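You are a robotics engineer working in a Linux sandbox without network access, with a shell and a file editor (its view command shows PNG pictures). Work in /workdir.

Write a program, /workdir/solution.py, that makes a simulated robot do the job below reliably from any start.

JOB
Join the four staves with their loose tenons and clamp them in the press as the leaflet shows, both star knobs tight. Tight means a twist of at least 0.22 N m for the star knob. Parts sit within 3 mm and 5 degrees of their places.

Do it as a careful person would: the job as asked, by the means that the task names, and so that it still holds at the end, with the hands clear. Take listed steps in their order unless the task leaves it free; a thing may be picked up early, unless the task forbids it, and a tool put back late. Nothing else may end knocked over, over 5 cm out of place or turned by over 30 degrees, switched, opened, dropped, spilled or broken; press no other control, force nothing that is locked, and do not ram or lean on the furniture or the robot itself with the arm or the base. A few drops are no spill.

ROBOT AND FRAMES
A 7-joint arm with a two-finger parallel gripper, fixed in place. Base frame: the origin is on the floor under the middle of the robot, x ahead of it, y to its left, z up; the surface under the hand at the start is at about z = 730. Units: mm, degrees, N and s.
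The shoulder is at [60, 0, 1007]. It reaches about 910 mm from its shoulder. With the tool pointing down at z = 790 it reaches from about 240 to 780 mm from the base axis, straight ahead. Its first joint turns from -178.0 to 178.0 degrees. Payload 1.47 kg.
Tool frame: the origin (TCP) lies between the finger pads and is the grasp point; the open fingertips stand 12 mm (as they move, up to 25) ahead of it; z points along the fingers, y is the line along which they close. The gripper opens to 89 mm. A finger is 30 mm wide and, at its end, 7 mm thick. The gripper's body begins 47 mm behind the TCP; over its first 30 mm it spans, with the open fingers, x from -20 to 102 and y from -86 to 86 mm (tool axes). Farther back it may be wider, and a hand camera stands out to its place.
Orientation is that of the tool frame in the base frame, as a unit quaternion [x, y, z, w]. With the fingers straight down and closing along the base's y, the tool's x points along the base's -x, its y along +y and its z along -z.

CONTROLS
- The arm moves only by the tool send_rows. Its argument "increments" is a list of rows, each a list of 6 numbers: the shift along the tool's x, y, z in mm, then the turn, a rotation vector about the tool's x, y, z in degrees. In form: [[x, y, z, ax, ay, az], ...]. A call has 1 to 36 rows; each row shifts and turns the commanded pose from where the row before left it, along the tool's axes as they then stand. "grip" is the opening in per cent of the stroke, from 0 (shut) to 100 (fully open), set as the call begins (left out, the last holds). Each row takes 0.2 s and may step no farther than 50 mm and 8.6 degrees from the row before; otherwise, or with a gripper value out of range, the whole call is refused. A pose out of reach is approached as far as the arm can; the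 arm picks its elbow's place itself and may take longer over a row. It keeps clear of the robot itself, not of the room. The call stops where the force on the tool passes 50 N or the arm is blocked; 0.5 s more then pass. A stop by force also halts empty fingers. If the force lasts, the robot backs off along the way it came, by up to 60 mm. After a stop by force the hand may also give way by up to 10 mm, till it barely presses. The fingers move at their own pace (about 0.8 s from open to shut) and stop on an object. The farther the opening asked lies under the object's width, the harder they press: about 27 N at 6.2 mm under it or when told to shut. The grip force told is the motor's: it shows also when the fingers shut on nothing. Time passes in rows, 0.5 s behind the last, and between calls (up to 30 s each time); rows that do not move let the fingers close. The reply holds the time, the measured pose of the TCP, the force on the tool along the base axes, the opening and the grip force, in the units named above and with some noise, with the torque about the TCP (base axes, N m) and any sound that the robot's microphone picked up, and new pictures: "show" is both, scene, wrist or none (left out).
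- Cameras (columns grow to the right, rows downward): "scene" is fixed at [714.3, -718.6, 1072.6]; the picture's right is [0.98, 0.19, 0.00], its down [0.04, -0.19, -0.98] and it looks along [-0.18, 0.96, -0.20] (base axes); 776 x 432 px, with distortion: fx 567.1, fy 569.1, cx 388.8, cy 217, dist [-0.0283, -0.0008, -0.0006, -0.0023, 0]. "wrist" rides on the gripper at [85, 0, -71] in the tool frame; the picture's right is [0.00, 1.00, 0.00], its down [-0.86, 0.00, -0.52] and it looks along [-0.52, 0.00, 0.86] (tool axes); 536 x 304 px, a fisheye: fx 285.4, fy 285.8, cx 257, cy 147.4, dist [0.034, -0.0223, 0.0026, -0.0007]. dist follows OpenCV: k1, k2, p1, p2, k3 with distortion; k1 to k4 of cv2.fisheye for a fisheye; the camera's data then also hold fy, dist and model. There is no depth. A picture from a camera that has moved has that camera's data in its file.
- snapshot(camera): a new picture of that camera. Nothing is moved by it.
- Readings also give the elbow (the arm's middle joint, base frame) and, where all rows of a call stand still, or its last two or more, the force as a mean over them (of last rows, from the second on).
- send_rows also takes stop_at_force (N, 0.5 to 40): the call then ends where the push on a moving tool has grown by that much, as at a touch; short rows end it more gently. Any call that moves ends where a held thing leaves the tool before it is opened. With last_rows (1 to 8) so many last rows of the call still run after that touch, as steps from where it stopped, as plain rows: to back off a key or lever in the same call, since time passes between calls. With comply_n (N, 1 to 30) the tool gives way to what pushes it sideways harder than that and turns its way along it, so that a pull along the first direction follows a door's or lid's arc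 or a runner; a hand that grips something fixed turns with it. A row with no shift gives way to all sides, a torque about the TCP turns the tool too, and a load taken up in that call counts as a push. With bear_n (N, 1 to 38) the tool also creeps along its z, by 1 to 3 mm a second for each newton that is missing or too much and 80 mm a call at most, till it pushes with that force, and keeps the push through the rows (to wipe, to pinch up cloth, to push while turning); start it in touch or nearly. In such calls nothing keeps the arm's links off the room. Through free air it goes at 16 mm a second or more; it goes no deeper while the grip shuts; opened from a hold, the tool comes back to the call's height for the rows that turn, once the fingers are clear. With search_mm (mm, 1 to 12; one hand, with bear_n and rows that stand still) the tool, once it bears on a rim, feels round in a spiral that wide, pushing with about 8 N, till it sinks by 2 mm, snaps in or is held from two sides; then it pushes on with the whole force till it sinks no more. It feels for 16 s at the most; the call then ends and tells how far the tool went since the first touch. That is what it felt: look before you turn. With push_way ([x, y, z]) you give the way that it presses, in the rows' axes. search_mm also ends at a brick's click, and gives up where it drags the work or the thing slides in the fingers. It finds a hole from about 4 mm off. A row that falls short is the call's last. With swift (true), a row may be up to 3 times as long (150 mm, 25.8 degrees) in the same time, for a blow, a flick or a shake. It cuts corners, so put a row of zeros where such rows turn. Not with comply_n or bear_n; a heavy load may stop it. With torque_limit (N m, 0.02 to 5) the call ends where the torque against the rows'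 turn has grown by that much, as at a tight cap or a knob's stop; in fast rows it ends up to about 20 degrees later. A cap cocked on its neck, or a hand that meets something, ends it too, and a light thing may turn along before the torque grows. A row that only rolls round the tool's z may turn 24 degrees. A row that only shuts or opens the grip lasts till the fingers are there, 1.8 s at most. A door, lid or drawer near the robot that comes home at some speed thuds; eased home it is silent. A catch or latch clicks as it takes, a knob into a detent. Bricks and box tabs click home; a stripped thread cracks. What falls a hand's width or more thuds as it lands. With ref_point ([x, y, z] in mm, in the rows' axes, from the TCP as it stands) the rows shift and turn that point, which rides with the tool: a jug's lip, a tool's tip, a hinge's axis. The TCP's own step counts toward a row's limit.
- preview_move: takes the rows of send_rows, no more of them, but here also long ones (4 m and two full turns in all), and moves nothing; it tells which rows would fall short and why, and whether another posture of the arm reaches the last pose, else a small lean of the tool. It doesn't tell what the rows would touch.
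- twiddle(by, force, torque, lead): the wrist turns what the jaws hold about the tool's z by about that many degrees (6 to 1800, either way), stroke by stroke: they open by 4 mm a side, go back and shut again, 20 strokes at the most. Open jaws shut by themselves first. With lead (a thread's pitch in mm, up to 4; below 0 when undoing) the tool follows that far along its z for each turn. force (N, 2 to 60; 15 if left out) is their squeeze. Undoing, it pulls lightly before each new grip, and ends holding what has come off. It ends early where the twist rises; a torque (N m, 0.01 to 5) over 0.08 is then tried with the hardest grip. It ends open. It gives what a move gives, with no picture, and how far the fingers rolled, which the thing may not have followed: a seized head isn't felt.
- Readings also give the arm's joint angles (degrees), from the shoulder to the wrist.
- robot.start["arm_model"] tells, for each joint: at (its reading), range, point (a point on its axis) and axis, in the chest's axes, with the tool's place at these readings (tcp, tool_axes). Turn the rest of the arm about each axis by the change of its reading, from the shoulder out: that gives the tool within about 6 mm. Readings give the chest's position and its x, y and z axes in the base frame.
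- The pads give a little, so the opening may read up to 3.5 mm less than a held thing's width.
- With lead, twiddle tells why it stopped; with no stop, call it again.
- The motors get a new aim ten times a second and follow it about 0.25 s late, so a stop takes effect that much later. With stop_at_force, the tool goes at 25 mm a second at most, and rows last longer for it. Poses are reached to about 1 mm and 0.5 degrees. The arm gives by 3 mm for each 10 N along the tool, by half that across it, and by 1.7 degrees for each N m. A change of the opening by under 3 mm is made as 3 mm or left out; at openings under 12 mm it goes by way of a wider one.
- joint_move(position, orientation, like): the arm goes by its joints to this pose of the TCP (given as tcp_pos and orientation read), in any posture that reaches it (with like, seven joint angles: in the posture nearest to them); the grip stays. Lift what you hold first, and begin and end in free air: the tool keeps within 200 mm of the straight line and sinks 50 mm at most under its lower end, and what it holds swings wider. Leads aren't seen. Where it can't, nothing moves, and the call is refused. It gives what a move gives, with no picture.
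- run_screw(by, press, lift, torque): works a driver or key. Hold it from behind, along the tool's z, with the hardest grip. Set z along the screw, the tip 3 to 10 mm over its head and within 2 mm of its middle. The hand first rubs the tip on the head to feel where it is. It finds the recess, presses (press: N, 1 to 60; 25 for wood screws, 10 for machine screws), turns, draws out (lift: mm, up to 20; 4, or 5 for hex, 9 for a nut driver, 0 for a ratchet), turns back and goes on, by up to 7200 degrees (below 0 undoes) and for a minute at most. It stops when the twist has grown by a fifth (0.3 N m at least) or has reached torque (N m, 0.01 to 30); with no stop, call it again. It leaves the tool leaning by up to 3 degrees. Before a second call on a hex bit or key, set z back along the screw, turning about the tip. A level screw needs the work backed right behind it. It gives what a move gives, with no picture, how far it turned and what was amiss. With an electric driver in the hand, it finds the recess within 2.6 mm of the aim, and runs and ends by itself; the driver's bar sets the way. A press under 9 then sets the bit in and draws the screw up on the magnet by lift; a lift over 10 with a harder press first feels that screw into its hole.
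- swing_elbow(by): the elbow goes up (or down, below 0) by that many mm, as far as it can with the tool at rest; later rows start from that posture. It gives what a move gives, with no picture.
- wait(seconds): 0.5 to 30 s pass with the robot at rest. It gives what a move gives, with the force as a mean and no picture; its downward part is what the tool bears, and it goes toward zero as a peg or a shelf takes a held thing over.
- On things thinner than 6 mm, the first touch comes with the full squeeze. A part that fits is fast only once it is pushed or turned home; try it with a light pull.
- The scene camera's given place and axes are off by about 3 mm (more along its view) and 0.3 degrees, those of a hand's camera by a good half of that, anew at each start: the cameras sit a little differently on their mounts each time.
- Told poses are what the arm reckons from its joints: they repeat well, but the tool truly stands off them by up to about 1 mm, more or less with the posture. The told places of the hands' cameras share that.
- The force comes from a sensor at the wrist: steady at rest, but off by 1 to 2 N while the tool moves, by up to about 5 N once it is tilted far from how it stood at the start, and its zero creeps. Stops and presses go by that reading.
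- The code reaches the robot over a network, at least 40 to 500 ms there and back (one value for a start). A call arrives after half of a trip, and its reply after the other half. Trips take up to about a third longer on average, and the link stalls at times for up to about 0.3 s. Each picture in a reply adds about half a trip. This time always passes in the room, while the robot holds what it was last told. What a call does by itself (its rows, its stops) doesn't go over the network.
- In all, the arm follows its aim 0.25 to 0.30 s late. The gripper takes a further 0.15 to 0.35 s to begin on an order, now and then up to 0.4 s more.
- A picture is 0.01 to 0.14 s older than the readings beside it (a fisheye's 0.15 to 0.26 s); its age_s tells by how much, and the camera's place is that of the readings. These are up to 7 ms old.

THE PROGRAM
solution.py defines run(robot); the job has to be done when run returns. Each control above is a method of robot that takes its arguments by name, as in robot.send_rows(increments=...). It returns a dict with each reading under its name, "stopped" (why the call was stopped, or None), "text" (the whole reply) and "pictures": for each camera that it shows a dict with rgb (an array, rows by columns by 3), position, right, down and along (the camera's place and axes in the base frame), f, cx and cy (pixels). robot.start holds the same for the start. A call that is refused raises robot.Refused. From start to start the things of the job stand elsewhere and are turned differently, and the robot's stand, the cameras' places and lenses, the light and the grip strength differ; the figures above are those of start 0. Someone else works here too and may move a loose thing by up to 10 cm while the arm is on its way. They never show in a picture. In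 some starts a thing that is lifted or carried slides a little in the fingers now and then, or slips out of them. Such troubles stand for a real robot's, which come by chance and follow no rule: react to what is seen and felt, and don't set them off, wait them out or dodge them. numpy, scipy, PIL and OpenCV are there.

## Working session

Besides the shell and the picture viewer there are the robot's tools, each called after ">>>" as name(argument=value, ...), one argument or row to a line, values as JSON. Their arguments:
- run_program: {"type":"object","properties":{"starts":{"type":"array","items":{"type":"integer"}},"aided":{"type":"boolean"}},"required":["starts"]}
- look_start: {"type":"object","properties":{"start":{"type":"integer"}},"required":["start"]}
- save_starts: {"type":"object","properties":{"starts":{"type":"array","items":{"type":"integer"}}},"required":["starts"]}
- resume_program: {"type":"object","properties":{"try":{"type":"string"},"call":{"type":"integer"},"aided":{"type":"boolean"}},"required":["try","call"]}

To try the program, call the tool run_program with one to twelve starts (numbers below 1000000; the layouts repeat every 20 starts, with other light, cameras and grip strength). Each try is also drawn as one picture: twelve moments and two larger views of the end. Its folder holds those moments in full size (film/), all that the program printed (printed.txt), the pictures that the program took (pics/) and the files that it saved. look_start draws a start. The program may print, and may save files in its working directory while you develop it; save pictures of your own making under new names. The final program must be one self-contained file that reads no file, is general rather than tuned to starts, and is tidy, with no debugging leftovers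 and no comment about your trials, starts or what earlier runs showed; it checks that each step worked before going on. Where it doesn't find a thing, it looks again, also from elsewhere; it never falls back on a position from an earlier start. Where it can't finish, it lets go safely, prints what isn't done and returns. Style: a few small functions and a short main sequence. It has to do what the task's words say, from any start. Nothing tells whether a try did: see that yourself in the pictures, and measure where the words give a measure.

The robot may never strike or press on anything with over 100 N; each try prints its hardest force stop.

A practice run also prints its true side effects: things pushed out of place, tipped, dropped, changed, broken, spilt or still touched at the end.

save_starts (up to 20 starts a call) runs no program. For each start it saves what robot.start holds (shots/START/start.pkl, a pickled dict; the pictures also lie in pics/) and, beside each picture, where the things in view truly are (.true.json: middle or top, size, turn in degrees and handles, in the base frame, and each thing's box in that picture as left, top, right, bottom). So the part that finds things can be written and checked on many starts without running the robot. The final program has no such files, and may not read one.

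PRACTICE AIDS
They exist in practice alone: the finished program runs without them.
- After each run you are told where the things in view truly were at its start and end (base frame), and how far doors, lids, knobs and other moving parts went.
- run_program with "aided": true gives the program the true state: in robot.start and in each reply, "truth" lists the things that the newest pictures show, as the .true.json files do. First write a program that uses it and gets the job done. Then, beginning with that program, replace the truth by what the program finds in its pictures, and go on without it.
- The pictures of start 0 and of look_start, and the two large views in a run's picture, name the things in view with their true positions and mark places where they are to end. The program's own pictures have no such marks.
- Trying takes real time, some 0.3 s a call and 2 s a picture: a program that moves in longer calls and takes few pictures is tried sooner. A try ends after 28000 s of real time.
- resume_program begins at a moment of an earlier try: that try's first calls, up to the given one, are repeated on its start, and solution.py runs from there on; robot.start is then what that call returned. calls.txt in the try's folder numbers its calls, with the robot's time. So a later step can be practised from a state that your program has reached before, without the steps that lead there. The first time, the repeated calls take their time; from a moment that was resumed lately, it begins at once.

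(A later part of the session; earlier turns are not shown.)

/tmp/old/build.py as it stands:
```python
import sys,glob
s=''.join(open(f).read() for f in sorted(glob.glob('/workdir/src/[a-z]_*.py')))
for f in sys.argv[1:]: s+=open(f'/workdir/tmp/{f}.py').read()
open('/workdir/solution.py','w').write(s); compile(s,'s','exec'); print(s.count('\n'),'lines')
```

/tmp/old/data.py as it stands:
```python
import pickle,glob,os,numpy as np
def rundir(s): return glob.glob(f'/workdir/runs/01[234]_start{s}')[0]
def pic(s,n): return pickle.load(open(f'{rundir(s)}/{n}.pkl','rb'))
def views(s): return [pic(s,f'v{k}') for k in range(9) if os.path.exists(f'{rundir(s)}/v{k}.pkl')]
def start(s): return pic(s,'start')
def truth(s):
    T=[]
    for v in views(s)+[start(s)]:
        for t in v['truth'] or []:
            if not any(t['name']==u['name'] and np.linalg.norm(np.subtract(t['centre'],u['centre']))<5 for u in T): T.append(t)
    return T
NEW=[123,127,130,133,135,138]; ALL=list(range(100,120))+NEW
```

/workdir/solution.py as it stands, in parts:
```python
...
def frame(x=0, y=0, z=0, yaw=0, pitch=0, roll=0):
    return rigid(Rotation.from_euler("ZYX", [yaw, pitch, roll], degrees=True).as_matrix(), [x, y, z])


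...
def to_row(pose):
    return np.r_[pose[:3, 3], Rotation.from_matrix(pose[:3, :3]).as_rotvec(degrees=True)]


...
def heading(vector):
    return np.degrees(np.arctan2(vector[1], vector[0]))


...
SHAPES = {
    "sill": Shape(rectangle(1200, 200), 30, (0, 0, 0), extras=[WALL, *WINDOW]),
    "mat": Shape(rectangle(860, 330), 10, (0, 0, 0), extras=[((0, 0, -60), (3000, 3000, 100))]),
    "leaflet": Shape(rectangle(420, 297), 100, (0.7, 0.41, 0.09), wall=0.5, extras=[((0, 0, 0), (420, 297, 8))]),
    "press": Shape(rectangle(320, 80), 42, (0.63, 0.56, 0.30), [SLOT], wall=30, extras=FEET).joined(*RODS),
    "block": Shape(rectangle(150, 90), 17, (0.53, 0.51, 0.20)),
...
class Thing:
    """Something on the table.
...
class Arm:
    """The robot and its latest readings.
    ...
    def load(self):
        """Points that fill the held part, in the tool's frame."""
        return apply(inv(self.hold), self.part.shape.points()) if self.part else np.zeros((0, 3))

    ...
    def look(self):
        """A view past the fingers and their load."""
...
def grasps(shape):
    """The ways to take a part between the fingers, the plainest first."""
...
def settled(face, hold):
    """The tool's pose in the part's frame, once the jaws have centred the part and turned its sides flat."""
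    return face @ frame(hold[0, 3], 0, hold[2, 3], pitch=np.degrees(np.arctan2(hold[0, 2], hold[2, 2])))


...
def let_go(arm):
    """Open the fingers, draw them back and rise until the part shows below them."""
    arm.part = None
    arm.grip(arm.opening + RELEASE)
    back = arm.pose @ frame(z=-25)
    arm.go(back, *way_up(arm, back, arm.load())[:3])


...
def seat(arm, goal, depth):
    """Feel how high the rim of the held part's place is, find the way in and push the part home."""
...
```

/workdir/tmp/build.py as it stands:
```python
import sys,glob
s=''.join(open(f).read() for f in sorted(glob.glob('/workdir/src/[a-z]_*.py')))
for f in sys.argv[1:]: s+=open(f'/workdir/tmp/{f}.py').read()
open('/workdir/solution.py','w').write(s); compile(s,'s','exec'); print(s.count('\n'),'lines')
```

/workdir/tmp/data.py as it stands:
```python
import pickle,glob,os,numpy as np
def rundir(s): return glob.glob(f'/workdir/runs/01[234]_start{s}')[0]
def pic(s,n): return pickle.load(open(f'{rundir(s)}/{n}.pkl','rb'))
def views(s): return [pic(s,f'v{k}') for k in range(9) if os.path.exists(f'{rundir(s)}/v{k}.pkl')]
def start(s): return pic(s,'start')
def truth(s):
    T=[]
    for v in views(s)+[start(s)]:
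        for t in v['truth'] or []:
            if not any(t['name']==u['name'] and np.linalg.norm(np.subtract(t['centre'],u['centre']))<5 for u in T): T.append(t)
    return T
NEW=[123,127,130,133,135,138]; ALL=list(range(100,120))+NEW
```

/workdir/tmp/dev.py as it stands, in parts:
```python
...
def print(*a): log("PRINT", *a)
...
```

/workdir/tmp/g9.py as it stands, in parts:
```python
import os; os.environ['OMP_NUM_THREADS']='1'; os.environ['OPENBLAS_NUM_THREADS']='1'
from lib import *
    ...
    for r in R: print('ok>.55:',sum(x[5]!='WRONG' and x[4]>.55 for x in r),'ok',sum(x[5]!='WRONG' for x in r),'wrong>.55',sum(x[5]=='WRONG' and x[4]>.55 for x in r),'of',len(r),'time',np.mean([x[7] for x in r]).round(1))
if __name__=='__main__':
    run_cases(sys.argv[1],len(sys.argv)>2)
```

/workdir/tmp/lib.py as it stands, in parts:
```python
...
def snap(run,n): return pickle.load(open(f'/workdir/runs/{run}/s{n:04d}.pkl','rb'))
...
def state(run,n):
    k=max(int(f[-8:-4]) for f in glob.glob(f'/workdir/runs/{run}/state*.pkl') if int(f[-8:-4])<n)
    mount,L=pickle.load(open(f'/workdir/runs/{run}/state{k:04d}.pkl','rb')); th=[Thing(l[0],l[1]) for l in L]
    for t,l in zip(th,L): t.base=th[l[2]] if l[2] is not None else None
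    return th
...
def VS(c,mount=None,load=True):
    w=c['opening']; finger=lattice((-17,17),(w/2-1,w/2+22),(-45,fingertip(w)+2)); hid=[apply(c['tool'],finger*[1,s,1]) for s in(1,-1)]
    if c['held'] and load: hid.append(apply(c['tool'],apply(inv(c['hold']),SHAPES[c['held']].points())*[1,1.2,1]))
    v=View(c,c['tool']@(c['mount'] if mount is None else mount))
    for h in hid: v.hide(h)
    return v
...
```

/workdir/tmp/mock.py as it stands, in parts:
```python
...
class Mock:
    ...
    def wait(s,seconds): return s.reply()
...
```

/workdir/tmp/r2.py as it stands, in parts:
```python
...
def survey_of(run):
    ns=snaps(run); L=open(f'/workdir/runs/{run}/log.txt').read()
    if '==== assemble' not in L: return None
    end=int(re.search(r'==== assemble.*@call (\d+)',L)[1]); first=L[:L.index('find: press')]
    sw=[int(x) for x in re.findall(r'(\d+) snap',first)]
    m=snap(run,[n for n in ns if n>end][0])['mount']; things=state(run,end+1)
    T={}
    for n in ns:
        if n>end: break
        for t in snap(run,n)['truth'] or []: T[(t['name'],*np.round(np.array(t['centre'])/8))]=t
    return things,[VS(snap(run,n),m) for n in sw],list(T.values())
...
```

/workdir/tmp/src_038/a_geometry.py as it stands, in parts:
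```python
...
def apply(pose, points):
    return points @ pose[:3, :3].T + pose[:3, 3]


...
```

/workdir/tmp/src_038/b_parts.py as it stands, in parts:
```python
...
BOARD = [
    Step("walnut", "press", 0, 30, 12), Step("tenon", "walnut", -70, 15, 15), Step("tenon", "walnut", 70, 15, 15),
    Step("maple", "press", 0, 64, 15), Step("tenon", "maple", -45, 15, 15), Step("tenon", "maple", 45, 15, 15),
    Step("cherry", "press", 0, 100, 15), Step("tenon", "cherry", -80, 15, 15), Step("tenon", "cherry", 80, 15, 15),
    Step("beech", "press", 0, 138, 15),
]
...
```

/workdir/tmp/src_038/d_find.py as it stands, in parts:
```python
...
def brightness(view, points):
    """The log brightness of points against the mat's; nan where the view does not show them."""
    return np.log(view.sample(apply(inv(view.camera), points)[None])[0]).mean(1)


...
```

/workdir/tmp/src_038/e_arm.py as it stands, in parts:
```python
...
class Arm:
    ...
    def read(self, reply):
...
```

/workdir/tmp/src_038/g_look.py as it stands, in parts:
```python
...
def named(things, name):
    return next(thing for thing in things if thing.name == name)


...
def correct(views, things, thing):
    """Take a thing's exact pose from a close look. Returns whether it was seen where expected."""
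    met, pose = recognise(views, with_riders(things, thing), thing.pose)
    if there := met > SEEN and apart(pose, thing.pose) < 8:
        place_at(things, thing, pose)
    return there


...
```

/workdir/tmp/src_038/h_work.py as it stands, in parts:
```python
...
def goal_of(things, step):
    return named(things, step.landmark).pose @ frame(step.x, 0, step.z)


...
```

View /workdir/tmp/a.png

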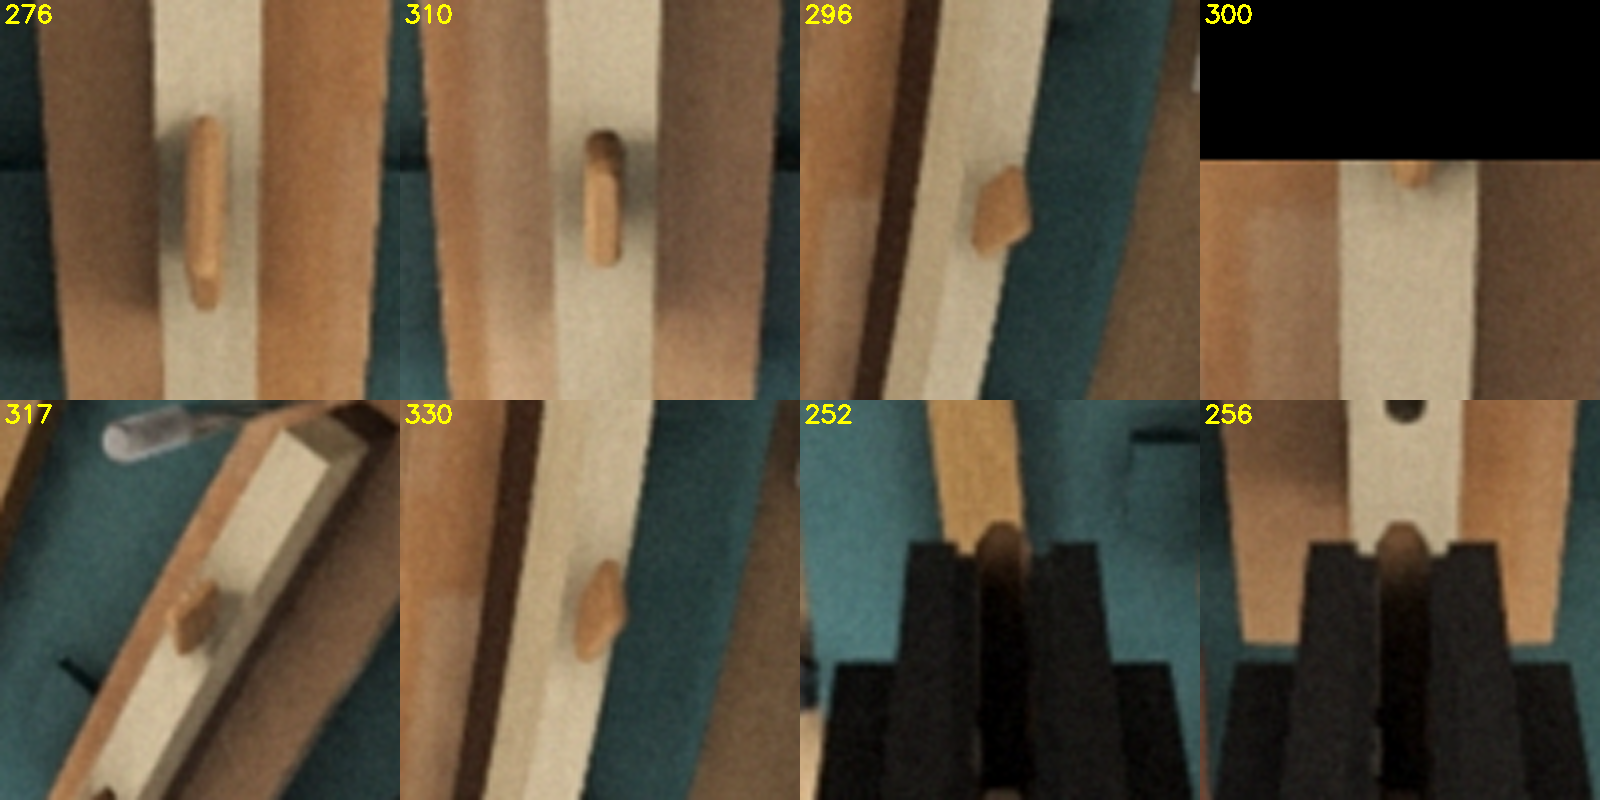

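```bash
cd /workdir; awk '$1>=208 && $1<=243' runs/038_start527/calls.txt | awk '{printf "%s:%s(%.1f) ", $1,substr($4,1,4),$2-p; p=$2}'; echo; python - <<'EOF'
import glob,re
rows=[]
for f in sorted(glob.glob('runs/0[23]*_start*/log.txt')):
    run=f.split('/')[1]
    if run<'021': continue
    L=open(f).read().split('\n')
    for i,l in enumerate(L):
        if l.startswith('> seat tenon'):
            seg=[]
            for m in L[i+1:]:
                if m.startswith(('====','PRINT','> ')) or 'snap' in m: break
                seg.append(m)
            t=[float(m.split()[1]) for m in seg if m.startswith('touch')]
            ns=sum('search_mm' in m for m in seg)
            rows.append((run,l.split()[-1],t,ns,len([m for m in seg if 'send' in m])))
print(len(rows))
for r in rows:
    if r[2] and (abs(r[2][0]-14.3)>2.2 or len(r[2])>3 or r[3]): print(r)
EOF
```

```text
208:wait(359.4) 209:snap(0.1) 210:join(2.5) 211:send(2.3) 212:wait(1.1) 213:snap(0.0) 214:send(1.6) 215:send(2.2) 216:send(1.6) 217:send(1.4) 218:send(3.9) 219:join(2.2) 220:wait(1.1) 221:snap(0.0) 222:join(4.3) 223:send(1.7) 224:wait(1.1) 225:snap(0.1) 226:send(3.9) 227:send(3.1) 228:send(1.7) 229:send(2.1) 230:send(2.0) 231:send(2.7) 232:send(1.3) 233:send(1.3) 234:send(17.2) 235:send(1.3) 236:send(17.2) 237:send(16.9) 238:send(1.2) 239:send(1.4) 240:send(1.7) 241:wait(1.1) 242:snap(0.1) 243:send(2.3) 
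438
('021_start402', '204', [15.0, 12.7, 15.1, 7.4], 0, 11)
('021_start404', '214', [14.9, 12.6, 12.9, 8.2], 0, 11)
('021_start412', '323', [17.2, 10.3], 0, 7)
('022_start401', '218', [15.0, 12.8, 14.7, 12.6, 13.2, 14.8, 7.7], 0, 17)
('022_start409', '255', [17.4, 15.2, 17.4, 10.5], 0, 11)
('022_start411', '195', [17.3, 16.4, 10.3], 0, 9)
('022_start411', '229', [24.9, 24.7, 24.7, 24.6, 24.8, 24.6, 24.4, 24.9, 24.6], 1, 21)
('022_start411', '491', [24.9, 25.0, 25.9, 25.6, 25.9, 25.9, 25.8, 25.3, 25.7, 25.1, 24.7, 24.3, 24.3, 24.7, 24.6, 24.2, 24.2, 24.3, 24.2, 23.8, 23.6, 24.3, 24.0, 23.6, 23.2, 23.7, 23.6, 23.1, 23.3, 23.0, 24.0, 22.7, 22.7], 4, 70)
('022_start411', '796', [12.5, 16.5, 19.7, 17.0, 16.4, 18.8, 13.7, 19.0, 13.3, 19.0, 19.6, 12.1, 19.4, 18.2, 18.9], 4, 39)
('022_start416', '377', [17.5, 17.7, 10.1], 0, 9)
('022_start416', '411', [6.0, 6.2, 13.0, 13.9, 12.0, 11.2, 11.4, 11.1, 11.6, 7.7, 13.5, 12.3, 11.1, 10.7, 8.3, 8.2, 7.1, 11.6, 11.5, 10.7, 9.5, 10.7, 12.0, 7.1, 9.8, 12.5, 10.6, 8.6, 10.2, 12.6, 8.4, 7.4, 11.6], 4, 70)
('022_start416', '506', [25.0, 24.7, 25.0, 25.1, 25.2, 25.5, 25.2, 25.1, 25.1], 1, 21)
('022_start416', '840', [33.7, 34.1, 34.2, 33.9, 33.9, 34.3, 34.0, 27.0], 0, 19)
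('025_start428', '310', [14.7, 13.2, 14.9, 12.8, 14.4, 12.6, 14.6, 7.5], 0, 19)
('025_start439', '261', [16.6, 10.3], 0, 7)
('026_start440', '148', [14.7, 12.9, 14.8, 12.9, 12.8, 8.3], 0, 16)
('026_start443', '191', [9.9, 10.0, 9.5, 9.4, 9.7, 9.5, 9.3, 9.4, 9.8], 1, 19)
('026_start450', '133', [14.9, 12.3, 14.9, 13.0, 7.7], 0, 13)
('026_start450', '255', [15.0, 15.0, 14.9, 7.8], 0, 11)
('026_start452', '218', [17.5, 17.5, 10.7], 0, 9)
('026_start452', '252', [20.5, 20.5, 13.7], 0, 9)
('027_start461', '119', [17.3, 10.9], 0, 7)
('027_start461', '151', [15.0, 13.1, 13.3, 9.1], 0, 11)
('027_start461', '219', [15.2, 12.8, 15.0, 13.5, 14.9, 12.5, 13.0, 9.0], 0, 19)
('027_start462', '113', [17.6, 17.1, 10.0], 0, 9)
('027_start462', '243', [15.1, 12.8, 13.0, 13.2, 8.3], 0, 13)
('027_start463', '243', [17.0, 10.1], 0, 7)
('027_start463', '345', [15.0, 12.9, 15.1, 13.2, 12.4, 9.3], 0, 16)
('027_start465', '122', [17.3, 10.6], 0, 7)
('027_start465', '154', [16.9, 9.9], 0, 7)
('031_start472', '149', [18.5, 18.5, 11.7], 0, 9)
('031_start473', '327', [15.3, 13.1, 13.6, 8.6], 0, 11)
('031_start478', '149', [17.7, 17.6, 10.9], 0, 9)
('031_start478', '219', [17.5, 17.6, 10.5], 0, 9)
('031_start478', '339', [14.8, 12.8, 15.0, 7.6], 0, 11)
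('031_start479', '208', [15.0, 14.8, 15.0, 14.8, 7.9], 0, 13)
('031_start483', '451', [14.9, 12.5, 14.8, 14.5, 8.5], 0, 14)
('032_start484', '221', [14.8, 14.8, 14.8, 14.6, 14.6, 12.3, 14.6, 8.3], 0, 19)
('032_start485', '122', [17.8, 17.9, 17.5, 16.6, 15.9, 15.5, 16.3, 16.6, 11.1], 0, 21)
('032_start485', '232', [17.2, 10.3], 0, 7)
('032_start485', '361', [17.9, 17.9, 10.7], 0, 9)
('032_start486', '149', [14.9, 11.7, 14.9, 8.6], 0, 11)
('032_start488', '210', [15.2, 15.0, 15.1, 13.5, 15.1, 8.4], 0, 15)
('032_start491', '414', [16.8, 9.5], 0, 7)
('032_start492', '211', [15.2, 15.1, 14.8, 13.2, 7.7], 0, 13)
('032_start494', '249', [14.9, 12.3, 14.9, 8.1], 0, 11)
('034_start496', '286', [14.9, 12.9, 14.7, 12.8, 14.8, 12.3, 12.4, 8.5], 0, 20)
('034_start496', '331', [15.0, 12.6, 14.9, 7.9], 0, 11)
('034_start496', '458', [14.9, 12.5, 14.9, 12.9, 13.0, 12.7, 7.9], 0, 17)
('034_start498', '337', [17.5, 17.8, 10.7], 0, 9)
('034_start500', '321', [16.8, 9.4], 0, 7)
('034_start500', '353', [16.9, 9.9], 0, 7)
('034_start502', '392', [17.6, 17.4, 9.8], 0, 9)
('034_start502', '490', [17.4, 10.0], 0, 7)
('034_start504', '290', [17.0, 9.8], 0, 7)
```

```bash
cd /workdir; python - <<'EOF'
import pickle
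S=pickle.load(open('shots/7/start.pkl','rb')); print(S.keys())
EOF
cat > tmp/x7.py <<'EOF'

def _show(robot, tag):
    r = robot._r
    T = (r.snapshot(camera="wrist").get("truth") or []) + (r.snapshot(camera="scene").get("truth") or [])
    log("   TRUE", tag, {(tuple(t['centre']), t['yaw'], t['tilt']) for t in T if t['name'] == 'loose tenon' and t['centre'][2] > 830})
    return T
def _go(robot):
    robot.start = {**_EXTRA, **robot._r.wait(seconds=0.5), "pictures": robot._r.snapshot(camera="wrist")["pictures"]}
    arm = Arm(robot); arm.opening = robot.start["opening"]
    T = _show(robot, f"start {arm.pose[:3,3]} {to_row(arm.pose)[3:]}")
    def thing(name, z):
        t = next(t for t in T if _NAME.get(t['name']) == name); return Thing(name, frame(*t['centre'][:2], z, t['yaw']))
    maple = thing("maple", 846)
    # the hand hovers 61.5 over its goal
    hold = settled(grasps(SHAPES["tenon"])[0].face, grasps(SHAPES["tenon"])[0].hold)
    tool = frame(*arm.pose[:2, 3], 861 + hold[2, 3], heading(arm.pose[:, 0]), 180)
    goal = tool @ inv(hold); log("goal", _p(goal), "maple", _p(maple.pose))
    arm.part, arm.hold = Thing("tenon", goal), hold
    send0 = arm.send
    def send(rows, **k): send0(rows, **k); (len(k) and _show(robot, ""))
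    arm.send = send
    try: seat(arm, goal, 15)
    except Trouble as e: log(e)
    let_go(arm); arm.look(); _show(robot, "end")
_run0 = _go
EOF
python - <<'EOF'
import pickle
S=pickle.load(open('/workdir/shots/7/start.pkl','rb'))
extra={k:S[k] for k in('arm_model','chest axes','chest position')}
open('/workdir/tmp/x7.py','a').write(f"_EXTRA = {extra}\n")
EOF
python tmp/build.py dev x7
```

```text
dict_keys(['stopped', 'text', 'time', 'tcp_pos', 'orientation', 'ft_force', 'moment', 'opening', 'finger_force', 'joint angles', 'elbow', 'chest position', 'chest axes', 'pictures', 'arm_model'])
1577 lines
```

>>> resume_program(
  try="038_start527",
  call=225,
  aided=true,
)

```text
start 527: the program ran to its end; ended at 531 s after 68 calls; force stops 0; side effects: none; picture: runs/039_start527/film.png
truly, at the start (base frame, mm): walnut stave middle [256.0, 236.0, 761.0], turned 91.0 degrees; loose tenon middle [466.0, -105.0, 760.0], turned -90.0 degrees; loose tenon middle [466.0, -155.0, 760.0], turned -90.0 degrees; maple stave middle [308.0, 456.0, 757.0], turned 97.0 degrees; loose tenon middle [466.0, -205.0, 760.0], turned -90.0 degrees; loose tenon middle [514.0, -105.0, 760.0], turned -90.0 degrees; cherry stave middle [533.0, 451.0, 758.0], turned -94.0 degrees; loose tenon middle [514.0, -155.0, 760.0], turned -90.0 degrees; loose tenon middle [514.0, -205.0, 760.0], turned -90.0 degrees; beech stave middle [401.0, 520.0, 759.0], turned 116.0 degrees; clamp bar middle [315.0, 86.0, 751.0], turned 95.0 degrees; nylon spacer middle [404.0, -130.0, 745.0], turned 116.0 degrees; nylon spacer middle [687.0, 15.0, 735.0], turned 111.0 degrees; star knob middle [333.0, -217.0, 752.0], turned 39.0 degrees; star knob middle [226.0, -85.0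, 744.0], turned 89.0 degrees; panel press middle [455.0, 140.0, 854.0], turned -90.0 degrees
truly, at the end (base frame, mm): walnut stave middle [455.0, 140.0, 791.0], turned 90.0 degrees; loose tenon middle [581.0, 161.0, 739.0], turned 99.0 degrees; maple stave middle [454.0, 141.0, 829.0], turned 90.0 degrees; loose tenon middle [466.0, -205.0, 760.0], turned -90.0 degrees; cherry stave middle [533.0, 451.0, 758.0], turned -94.0 degrees; loose tenon middle [514.0, -155.0, 760.0], turned -90.0 degrees; loose tenon middle [514.0, -205.0, 760.0], turned -90.0 degrees; beech stave middle [401.0, 520.0, 759.0], turned 116.0 degrees; clamp bar middle [315.0, 86.0, 751.0], turned 95.0 degrees; nylon spacer middle [404.0, -130.0, 745.0], turned 116.0 degrees; star knob middle [333.0, -217.0, 752.0], turned 39.0 degrees; star knob middle [226.0, -85.0, 744.0], turned 89.0 degrees; panel press middle [455.0, 140.0, 854.0], turned -90.0 degrees; striped board parts board middle [405.0, 140.0, 735.0], turned -90.0 degrees; striped board leaflet middle [691.0, 409.0, 863.0], turned -91.0 degrees; tenon block middle [490.0, -155.0, 749.0], turned -90.0 degrees
```

```bash
cd /workdir; cat runs/039_start527/log.txt | cut -c1-220
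```

```text
   TRUE start [454.3 185.7 933.6] [-127.6  126.8   -0. ] {((455.0, 189.0, 911.0), 90.0, 26)}
goal [454.3 185.7 861. ] y-89.7 t0.0 maple [454. 140. 846.] y90.0 t0.0
> seat tenon tool goal [454.3 185.7 873.5] @call 0
  1 send25  t394 [457.8, 186.1, 913.1] e[-2.5  0.4 12.6] F[0.7, 0.4, 0.1] M[-0.05, 0.1, 0.01] op6.1 J3 57.7 J7 175.3  out of reach, approached as far as the arm can: row 16 (row 16: joint 7 at its end (1 is at the should
  2 send16 {'stop_at_force': 2.5} t398 [455.8, 186.7, 890.1] e[-4.5  1.  11.6] F[0.0, 0.7, 0.1] M[-0.11, -0.01, 0.01] op6.1 J3 59.9 J7 175.5 
   TRUE  {((458.0, 185.0, 868.0), -24.0, 27)}
touch: 16.6 off [  1.   -4.5 -66.1] (0.1s)
  3 send19  t402 [454.0, 181.3, 906.2] e[-0.3 -4.4 11.1] F[0.5, 0.8, 0.8] M[-0.12, 0.07, 0.01] op6.1 J3 63.8 J7 174.7 
  4 send10 {'stop_at_force': 2.5} t405 [453.8, 180.9, 894.3] e[-0.5 -4.8 11.2] F[0.0, 0.2, 0.5] M[-0.04, -0.01, 0.0] op6.1 J3 65.3 J7 174.8 
   TRUE  {((456.0, 180.0, 872.0), -24.0, 27)}
touch: 20.8 off [ -4.8  -0.5 -66.4] (0.0s)
  5 send19  t410 [452.4, 181.3, 906.3] e[-1.9 -5.6 11.2] F[0.0, 0.4, 0.6] M[-0.06, 0.0, 0.0] op6.1 J3 63.5 J7 174.7 
  6 send10 {'stop_at_force': 2.5} t412 [452.7, 181.3, 894.2] e[-1.6 -5.6 11.1] F[-0.3, 0.8, 0.2] M[-0.11, -0.05, 0.02] op6.1 J3 65.1 J7 174.9 
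   TRUE  {((455.0, 180.0, 872.0), -24.0, 27)}
touch: 20.7 off [ -5.6  -1.6 -66.2] (0.0s)
  7 send19  t417 [453.0, 180.3, 906.5] e[-0.4 -5.4 11.4] F[0.4, 0.3, 0.0] M[-0.05, 0.05, 0.0] op6.1 J3 63.6 J7 174.5 
  8 send10 {'stop_at_force': 2.5} t420 [453.2, 180.7, 894.0] e[-0.2 -5.  10.9] F[-0.2, 0.4, -0.1] M[-0.06, -0.03, 0.01] op6.1 J3 65.2 J7 174.7 
   TRUE  {((456.0, 180.0, 872.0), -24.0, 27)}
touch: 20.5 off [ -5.   -0.2 -66.4] (0.0s)
  9 send19  t424 [454.3, 181.1, 906.5] e[ 0.  -4.6 11.4] F[0.5, 0.1, 0.4] M[0.0, 0.07, 0.0] op6.1 J3 63.6 J7 174.2 
  10 send10 {'stop_at_force': 2.5} t427 [453.9, 180.7, 894.6] e[-0.4 -5.  11.5] F[0.0, 0.2, 0.4] M[-0.03, -0.01, 0.01] op6.1 J3 64.7 J7 174.3 
   TRUE  {((456.0, 180.0, 872.0), -23.0, 27)}
touch: 21.1 off [ -5.   -0.5 -66.3] (0.0s)
  11 send19  t432 [453.7, 181.1, 906.0] e[-0.6 -4.6 10.9] F[0.3, 0.0, 0.3] M[0.01, 0.04, 0.01] op6.1 J3 63.1 J7 174.9 
  12 send10 {'stop_at_force': 2.5} t434 [453.4, 181.2, 894.2] e[-0.9 -4.5 11.1] F[0.3, 0.3, 0.3] M[-0.04, 0.03, 0.01] op6.1 J3 64.5 J7 175.0 
   TRUE  {((456.0, 180.0, 872.0), -24.0, 27)}
touch: 20.7 off [ -4.5  -0.9 -66.4] (0.0s)
  13 send19  t439 [453.9, 181.7, 906.3] e[-1.3 -4.  11.2] F[0.2, 0.6, 0.3] M[-0.09, 0.02, 0.01] op6.1 J3 63.0 J7 174.9 
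  14 send10 {'stop_at_force': 2.5} t442 [454.3, 181.7, 894.3] e[-0.9 -4.  11.2] F[0.0, 0.3, 0.5] M[-0.04, 0.0, 0.0] op6.1 J3 64.6 J7 175.1 
   TRUE  {((457.0, 181.0, 872.0), -24.0, 27)}
touch: 20.8 off [ -4.   -0.9 -66. ] (0.0s)
  15 send19  t447 [454.8, 180.9, 906.1] e[ 0.5 -3.6 11. ] F[-0.4, 0.0, 0.1] M[0.0, -0.07, 0.0] op6.1 J3 62.9 J7 174.8 
  16 send10 {'stop_at_force': 2.5} t449 [454.3, 180.5, 894.5] e[-0.  -4.  11.4] F[0.0, 0.2, 0.3] M[-0.02, 0.0, 0.0] op6.1 J3 64.4 J7 174.8 
   TRUE  {((457.0, 179.0, 872.0), -24.0, 27)}
touch: 21.0 off [ -4.   -0.  -66.1] (0.0s)
  17 send3 {'bear_n': 10, 'search_mm': 4} t467 [446.2, 183.6, 883.7] e[-8.1 -0.9  0.6] F[1.0, -5.7, 10.3] M[-0.18, -0.01, -0.01] op6.1 J3 66.8 J7 176.1  mean force: [0.47, -0.15, 8.43] out of reach, approached as far as 
   TRUE  {((449.0, 182.0, 862.0), -25.0, 26), ((448.0, 183.0, 862.0), -24.0, 26)}
  18 send6 {'stop_at_force': 5} t469 [445.6, 185.2, 884.1] e[-0.6  1.6 10. ] F[0.5, -0.6, 2.4] M[-0.06, 0.01, 0.0] op6.1 J3 61.4 J7 175.2 stopped in row 4: the force on the tool changed by as much as was asked; the comma
   TRUE  {((448.0, 184.0, 862.0), -24.0, 27)}
  19 send7 {'stop_at_force': 5} t470 [445.5, 186.3, 884.1] e[-0.1  1.1 10. ] F[0.6, 0.0, 1.4] M[-0.02, 0.05, 0.0] op6.1 J3 62.6 J7 175.4 stopped in row 3: the force on the tool changed by as much as was asked; the comman
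   TRUE  {((448.0, 185.0, 862.0), -24.0, 27)}
  20 send3 {'bear_n': 10, 'search_mm': 4} t488 [447.3, 186.6, 883.7] e[ 1.8  0.3 -0.4] F[0.5, 0.4, 7.8] M[-0.16, 0.04, 0.01] op6.1 J3 64.6 J7 174.3  mean force: [0.71, -0.7, 8.46] out of reach, approached as far as the a
   TRUE  {((450.0, 186.0, 862.0), -23.0, 27)}
  21 send6 {'stop_at_force': 5} t489 [446.9, 186.7, 883.9] e[-0.4  0.1  9.8] F[-0.2, -0.1, 1.1] M[0.01, -0.07, 0.0] op6.1 J3 64.8 J7 174.3 stopped in row 3: the force on the tool changed by as much as was asked; the comm
   TRUE  {((450.0, 186.0, 862.0), -23.0, 27)}
  22 send3 {'bear_n': 10, 'search_mm': 4} t507 [447.9, 186.8, 883.4] e[ 1.   0.1 -0.5] F[0.5, 3.0, 7.3] M[0.1, -0.01, 0.0] op6.1 J3 66.9 J7 174.3  mean force: [0.71, 0.41, 8.02] out of reach, approached as far as the arm
   TRUE  {((450.0, 185.0, 862.0), -22.0, 27), ((451.0, 186.0, 862.0), -22.0, 27)}
  23 send3 {'bear_n': 10, 'search_mm': 4} t524 [449.2, 186.1, 882.8] e[ 1.3 -0.7 -0.6] F[0.5, 1.2, 9.0] M[0.04, -0.03, 0.0] op6.1 J3 67.6 J7 174.9  mean force: [0.57, 0.61, 8.13] the tool went since the first touch: [1.4
   TRUE  {((452.0, 185.0, 862.0), -23.0, 27), ((452.0, 185.0, 862.0), -22.0, 26)}
  24 send6 {'stop_at_force': 5} t526 [449.2, 185.6, 883.1] e[ 0.  -0.5  9. ] F[0.2, 0.5, 1.3] M[0.03, -0.01, 0.0] op6.1 J3 67.7 J7 174.7 stopped in row 4: the force on the tool changed by as much as was asked; the comman
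   TRUE  {((452.0, 184.0, 862.0), -23.0, 27)}
  25 send1 {'grip': 22.58426966292135} t527 [448.3, 184.5, 883.1] e[-0.9 -1.1  0. ] F[-0.2, -0.2, 0.3] M[0.03, -0.04, 0.0] op20.0 J3 67.7 J7 174.6  mean force: [-0.11, 0.02, 0.47]
   TRUE  set()
  26 send5  t529 [447.9, 183.9, 968.4] e[-0.7 -1.   0.3] F[0.0, 0.0, 0.1] M[0.0, 0.0, 0.0] op20.0 J3 58.7 J7 173.9 
  27 wait  t530 [447.9, 184.1, 968.1] e[-0.7 -0.8  0. ] F[0.0, 0.1, 0.2] M[-0.02, 0.0, 0.0] op20.0 J3 58.7 J7 173.9  mean force: [-0.1, 0.14, 0.1]
  28 snap
   TRUE end set()
END
```

```bash
cd /workdir; python - <<'EOF'
import glob,re,collections
import numpy as np
n=collections.Counter(); out=[]
for f in sorted(glob.glob('runs/0[123]*_start*/log.txt')):
    run=f.split('/')[1]
    if run<'016' or run>'036': continue
    L=open(f).read().split('\n')
    for i,l in enumerate(L):
        if l.startswith('> seat'):
            for m in L[i-1:i-12:-1]:
                g=re.match(r'\s+(\d+) snap (\w+) T\[(.*?)\] y(\S+) t(\S+) d\(local\)\[(.*?)\]',m)
                if g:
                    d=np.array(g[6].split(),float); t=float(g[5]); t=min(t,180-t)
                    if np.abs(d).max()<30:
                        n[g[2]]+=1
                        if t>3 or np.abs(d).max()>3.5:
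                            seg=[]
                            for k in L[i+1:]:
                                if k.startswith(('====','> ')): break
                                if k.startswith('touch'): seg.append(k.split()[1])
                                if 'search_mm' in k: seg.append('S')
                                if k.startswith('PRINT'): seg.append(k[6:]); break
                            out.append((g[2],run,g[1],t,d.tolist(),' '.join(seg[:6]+seg[6:][-2:])))
                    break
print(n)
for o in sorted(out): print(*o)
EOF
```

```text
Counter({'tenon': 582, 'spacer': 139, 'walnut': 132, 'knob': 126, 'maple': 106, 'cherry': 94, 'beech': 90, 'bar': 77})
bar 031_start472 410 0.0 [-0.1, 0.5, -5.9] 52.6 52.4 45.3
bar 031_start476 529 0.0 [-0.9, -0.3, -4.5] 51.5 51.3 44.1
beech 016_start210 331 0.0 [-1.0, 0.0, -7.1] S S S the beech did not go in
beech 021_start401 418 0.0 [0.8, -0.3, -3.6] 17.7 18.0 17.8 11.2
beech 027_start466 370 0.0 [0.4, -0.2, -5.1] 19.2 18.9 19.1 18.9 18.8 18.2 18.8 12.3
beech 027_start467 372 0.0 [-2.0, -0.2, -4.7] 18.9 19.2 18.9 19.2 19.7 19.2 11.9
beech 031_start478 474 0.0 [0.5, -1.0, -3.6] 18.6 18.5 11.7
beech 034_start502 617 0.0 [-0.6, 0.2, -4.2] 19.4 19.4 18.7 19.2 18.8 19.4 19.2 12.3
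cherry 016_start203 241 8.0 [-2.2, -0.4, 0.1] 
cherry 016_start213 234 8.0 [0.8, -0.1, 0.6] 
cherry 016_start215 302 24.0 [-1.1, -0.2, 0.8] 
cherry 017_start12 85 0.0 [0.0, -0.6, -4.4] S S
cherry 017_start17 69 8.0 [0.2, -0.1, -0.6] S
cherry 019_start300 346 8.0 [-0.3, 0.2, -0.8] 14.2 7.0
cherry 019_start303 370 8.0 [-0.3, 0.9, -0.3] 14.3 6.9
cherry 019_start315 272 24.0 [0.3, 0.0, -0.1] 14.2 7.6
cherry 031_start478 375 0.0 [-0.1, -0.1, -4.0] 18.6 18.6 11.8
knob 016_start201 474 1.0 [-1.0, 0.2, 5.2] 
knob 016_start214 518 0.0 [-1.7, -0.2, 5.9] the knob did not go in
knob 021_start404 556 0.0 [0.1, 0.1, 7.6] 0.2 0.1 -7.5
knob 021_start405 587 0.0 [0.2, 0.0, 4.1] 4.0 4.1 -3.5
knob 021_start405 619 0.0 [-0.0, -0.3, 7.4] 0.2 0.0 -0.9 -0.1 -1.3 0.0 -7.6
knob 021_start410 555 0.0 [-0.1, -0.9, 3.7] 4.8 4.7 -2.8
knob 021_start412 560 0.0 [0.2, -0.6, 5.5] 2.0 1.9 -5.6
knob 026_start442 774 0.0 [0.5, -0.5, 5.8] 0.5 0.5 -6.0
knob 027_start461 556 0.0 [-0.6, 0.5, 5.4] 2.6 2.5 -5.3
knob 027_start463 616 0.0 [0.3, 0.1, 6.1] 1.2 1.1 -6.6
knob 031_start474 641 0.0 [-0.7, -0.6, 4.7] 2.0 2.1 -5.6
knob 031_start478 677 0.0 [-0.2, -0.5, 4.4] 3.2 3.2 2.2 -3.3
knob 032_start487 621 0.0 [-0.5, 0.2, 5.8] 2.1 2.0 -4.8
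maple 016_start210 159 8.0 [0.2, -0.0, 0.4] S
maple 016_start214 207 24.0 [-3.8, -0.8, 0.1] S
maple 019_start303 183 0.0 [29.9, 0.1, 0.4] 29.9 30.1 30.4 30.6 30.3 30.2 31.5 the maple found no way in
maple 019_start310 174 8.0 [0.1, -0.3, 0.4] 14.4 7.5
maple 019_start315 172 0.0 [-0.3, -0.2, -20.4] 33.6 33.5 34.4 26.4
maple 026_start442 207 0.0 [-0.0, -1.2, -3.6] 18.3 18.2 11.4
maple 027_start463 176 4.0 [0.3, 0.2, -3.1] 23.2 15.0 7.6
maple 031_start472 183 0.0 [0.4, 0.2, -5.2] 24.3 24.3 17.0
maple 032_start495 173 0.0 [-0.3, -0.3, -3.7] 18.0 18.2 18.1 18.3 18.1 11.3
spacer 019_start318 765 5.0 [0.5, 1.2, -2.4] 27.8 28.0 27.8 27.8 27.7 27.8 27.7 S
spacer 026_start452 585 1.0 [-0.0, -0.7, 5.7] 20.1 20.2 12.8 S S S the spacer did not go all the way in
tenon 016_start201 219 0.0 [-1.3, -0.3, -4.6] S S
tenon 026_start443 191 0.0 [-0.2, -2.4, 4.9] 9.9 10.0 9.5 9.4 9.7 9.5 S the tenon slipped out of the fingers
tenon 026_start452 252 0.0 [0.7, -0.5, -4.9] 20.5 20.5 13.7
tenon 027_start462 113 0.0 [0.4, -0.6, -3.6] 17.6 17.1 10.0
tenon 031_start472 149 0.0 [-0.3, -0.2, -3.9] 18.5 18.5 11.7
walnut 016_start200 150 3.0 [-0.8, 0.7, -4.8] S S S the walnut did not go in
walnut 016_start207 75 8.0 [-0.2, 0.4, 0.3] S
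walnut 019_start307 75 8.0 [-1.2, 0.4, -0.1] 12.6 5.3
walnut 021_start405 75 1.0 [-0.6, 1.0, -19.8] 32.2 32.1 32.1 31.6 31.7 31.9 31.7 S
walnut 022_start413 69 0.0 [0.5, -0.4, -14.2] 26.1 26.2 26.6 26.2 26.1 26.1 25.9 S
walnut 026_start458 69 0.0 [0.2, 0.8, -7.9] 21.4 21.4 20.0 21.1 21.4 20.7 S S
walnut 027_start466 75 0.0 [-0.4, -0.3, -4.4] 16.7 16.7 9.9
walnut 035_start509 66 5.0 [0.6, 0.6, -5.1] 15.6 15.2 14.6 15.6 15.4 15.2 S S
```

```bash
cd /workdir; python - <<'EOF'
import glob,re,collections,pickle
import numpy as np
out=[];gaps=[]
for f in sorted(glob.glob('runs/03[1245]_start*/log.txt')+glob.glob('runs/027_start*/log.txt')):
    run=f.split('/')[1]
    L=open(f).read().split('\n')
    for i,l in enumerate(L):
        if l.startswith('> seat tenon'):
            z0=float(l.split('[')[1].split(']')[0].split()[2]); rims=[]; zs=[]
            for j in range(i+1,min(i+200,len(L))):
                m=L[j]
                if m.startswith(('====','PRINT','> ')): break
                if m.startswith('touch'): rims.append(float(m.split()[1]))
                if "'grip'" in m: gaps.append((round(zs[-1]-(z0+rims[0]-15),1),run,l.split()[-1]))
                g=re.search(r' t\d+ \[(.*?)\]',m)
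                if g: zs.append(float(g[1].split(',')[2]))
                if 'snap' in m: sn=int(m.split()[0])
                if m.startswith('refit: tenon'):
                    out.append((float(m.split()[3]),run,sn,m[22:150])); break
out.sort(); print(len(out)); print(np.percentile([o[0] for o in out],[0,1,5,25,50,75]))
for o in out[:6]: print(o)
gaps.sort(); print(gaps[-8:],gaps[:3])
pickle.dump(out,open('tmp/seated_tenons.pkl','wb'))
EOF
grep -n "def VS" -A8 tmp/lib.py; grep -n "def snap\|def state" -A6 tmp/lib.py tmp/data.py
```

```text
280
[0.18   0.19   0.2595 0.35   0.495  0.57  ]
(0.18, '031_start474', 250, '[503.8 -55.7 861.3] y-89.7 t0.0 moved [ 0.2 -1.   0.   0.4] T[504.0, -54.0, 846.0] y-90.0 t0 d(local)[-1.7  0.2 -0.3] (0.0s)')
(0.19, '027_start463', 220, '[505.1 236.8 861.1] y-89.8 t0.0 moved [-0.5 -1.2  0.   0.3] T[505.0, 235.0, 846.0] y89.0 t0 d(local)[ 1.8 -0.1 -0.1] (0.0s)')
(0.19, '031_start479', 255, '[573.1 280.7 860.8] y-44.2 t0.0 moved [ 0.1 -0.4  0.   0.9] T[571.0, 283.0, 846.0] y-45.0 t0 d(local)[-3.1  0.2  0.2] (0.0s)')
(0.19, '032_start487', 315, '[454.7  95.  861. ] y-89.5 t0.0 moved [ 0.5 -0.3  0.   0. ] T[455.0, 96.0, 846.0] y-90.0 t0 d(local)[-1.   0.3  0. ] (0.0s)')
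(0.21, '027_start464', 214, '[472.5 382.  861.6] y-45.9 t0.0 moved [-0.1 -0.6 -0.  -0.4] T[474.0, 382.0, 846.0] y135.0 t0 d(local)[ 1.   1.  -0.6] (0.0s)')
(0.21, '032_start484', 275, '[538.4 316.5 861.5] y-44.9 t0.0 moved [ 0.6 -0.   0.   0.2] T[537.0, 317.0, 846.0] y-45.0 t0 d(local)[-1.3 -0.6 -0.5] (0.0s)')
[(-0.1, '034_start498', '337'), (0.0, '027_start463', '345'), (0.0, '027_start468', '146'), (0.0, '032_start489', '309'), (0.1, '032_start484', '113'), (0.3, '027_start466', '141'), (0.4, '027_start461', '219'), (0.4, '032_start491', '202')] [(-0.9, '031_start473', '198'), (-0.9, '034_start502', '392'), (-0.8, '027_start462', '346')]
61:def VS(c,mount=None,load=True):
62-    w=c['opening']; finger=lattice((-17,17),(w/2-1,w/2+22),(-45,fingertip(w)+2)); hid=[apply(c['tool'],finger*[1,s,1]) for s in(1,-1)]
63-    if c['held'] and load: hid.append(apply(c['tool'],apply(inv(c['hold']),SHAPES[c['held']].points())*[1,1.2,1]))
64-    v=View(c,c['tool']@(c['mount'] if mount is None else mount))
65-    for h in hid: v.hide(h)
66-    return v
67-def tr(c,name,pose):
68-    ts=[t for t in c['truth'] if NAME.get(t['name'])==name]
69-    if not ts: return None
tmp/lib.py:43:def snap(run,n): return pickle.load(open(f'/workdir/runs/{run}/s{n:04d}.pkl','rb'))
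tmp/lib.py:44:def snaps(run): return sorted(int(f[-8:-4]) for f in glob.glob(f'/workdir/runs/{run}/s[0-9]*.pkl'))
tmp/lib.py:45:def state(run,n):
tmp/lib.py-46-    k=max(int(f[-8:-4]) for f in glob.glob(f'/workdir/runs/{run}/state*.pkl') if int(f[-8:-4])<n)
tmp/lib.py-47-    mount,L=pickle.load(open(f'/workdir/runs/{run}/state{k:04d}.pkl','rb')); th=[Thing(l[0],l[1]) for l in L]
tmp/lib.py-48-    for t,l in zip(th,L): t.base=th[l[2]] if l[2] is not None else None
tmp/lib.py-49-    return th
tmp/lib.py-50-_RM={}
tmp/lib.py-51-def runmount(run):
```

```bash
cd /workdir/tmp; cat > c1.py <<'EOF'
import os; os.environ['OMP_NUM_THREADS']='1'
from lib import *
import re
from multiprocessing import Pool
cv2.setNumThreads(1)
def one(f):
    run=f.split('/')[-2]; L=open(f).read().split('\n'); out=[]; step=None
    for i,l in enumerate(L):
        if l.startswith('==== assemble'): step=eval(l[l.index('(')+1:l.index(',) @')]); k0=int(l.split()[-1])
        if l.startswith('> seat') and step in BOARD[1:]:
            ix=BOARD.index(step)
            if ix%3==2: continue
            sn=[int(m.split()[0]) for m in L[max(0,i-14):i] if re.match(r'\s+\d+ snap \w',m)]
            if len(sn)<2: continue
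            c=snap(run,sn[-2]); things=state(run,k0+1); v=VS(c); press=named(things,'press')
            if not correct([v],things,press): continue
            for s in (BOARD[ix-2:ix] if ix%3==0 else BOARD[ix:ix+2]):
                g=goal_of(things,s); b=brightness(v,apply(g,np.outer([0,-7,-15],[0,0,1])))
                out.append((ix%3==0,s.landmark,run,sn[-2],b))
    return out
if __name__=='__main__':
    R=sum(Pool(6).map(one,sorted(glob.glob('/workdir/runs/03[124]_start*/log.txt')+glob.glob('/workdir/runs/027_start*/log.txt'))),[])
    for present in (True,False):
        for lm in ('walnut','maple','cherry'):
            r=[x for x in R if x[0]==present and x[1]==lm]; m=np.array([x[4].min() for x in r]); ok=np.isfinite(m)
            print(present,lm,len(r),'nan',(~ok).sum(),np.percentile(m[ok],[0,2,10,50,90,98,100]), np.percentile([x[4][2] for x in r if np.isfinite(x[4][2])],[0,2,50,98,100]))
EOF
python c1.py
```

```text
True walnut 96 nan 0 [-0.03  0.02  0.1   0.33  0.46  0.52  0.55] [-0.03  0.02  0.33  0.52  0.55]
True maple 94 nan 0 [0.09 0.11 0.21 0.43 0.56 0.59 0.63] [0.09 0.11 0.43 0.59 0.63]
True cherry 88 nan 0 [-1.33 -0.1   0.02  0.24  0.41  0.49  0.51] [-1.33 -0.1   0.24  0.49  0.51]
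False walnut 96 nan 0 [-1.74 -1.71 -1.64 -1.43 -1.28 -1.22 -1.17] [-1.74 -1.71 -1.43 -1.22 -1.17]
False maple 96 nan 0 [-0.84 -0.66 -0.53 -0.37 -0.17 -0.07  0.03] [-0.84 -0.66 -0.37 -0.07  0.03]
False cherry 94 nan 0 [-1.56 -1.51 -1.35 -1.14 -0.87 -0.7  -0.47] [-1.56 -1.51 -1.14 -0.7  -0.47]
```

```bash
cd /workdir/tmp; cat >> c1.py <<'EOF'
    bad=[x for x in R if x[0] and x[4].min()<-0.05]; print(bad)
    cv2.imwrite('a.png',np.hstack([cv2.resize(snap(x[2],x[3])['rgb'][...,::-1],None,fx=1.5,fy=1.5) for x in bad[:2]]))
EOF
python c1.py | tail -1
```

```text
[(True, 'cherry', '027_start465', 558, array([ 0.11,  0.17, -1.33], dtype=float32)), (True, 'cherry', '027_start467', 368, array([ 0.45,  0.14, -0.14], dtype=float32)), (True, 'cherry', '027_start467', 368, array([ 0.6 ,  0.18, -0.08], dtype=float32)), (True, 'cherry', '034_start496', 496, array([ 0.5 ,  0.28, -0.08], dtype=float32))]
```

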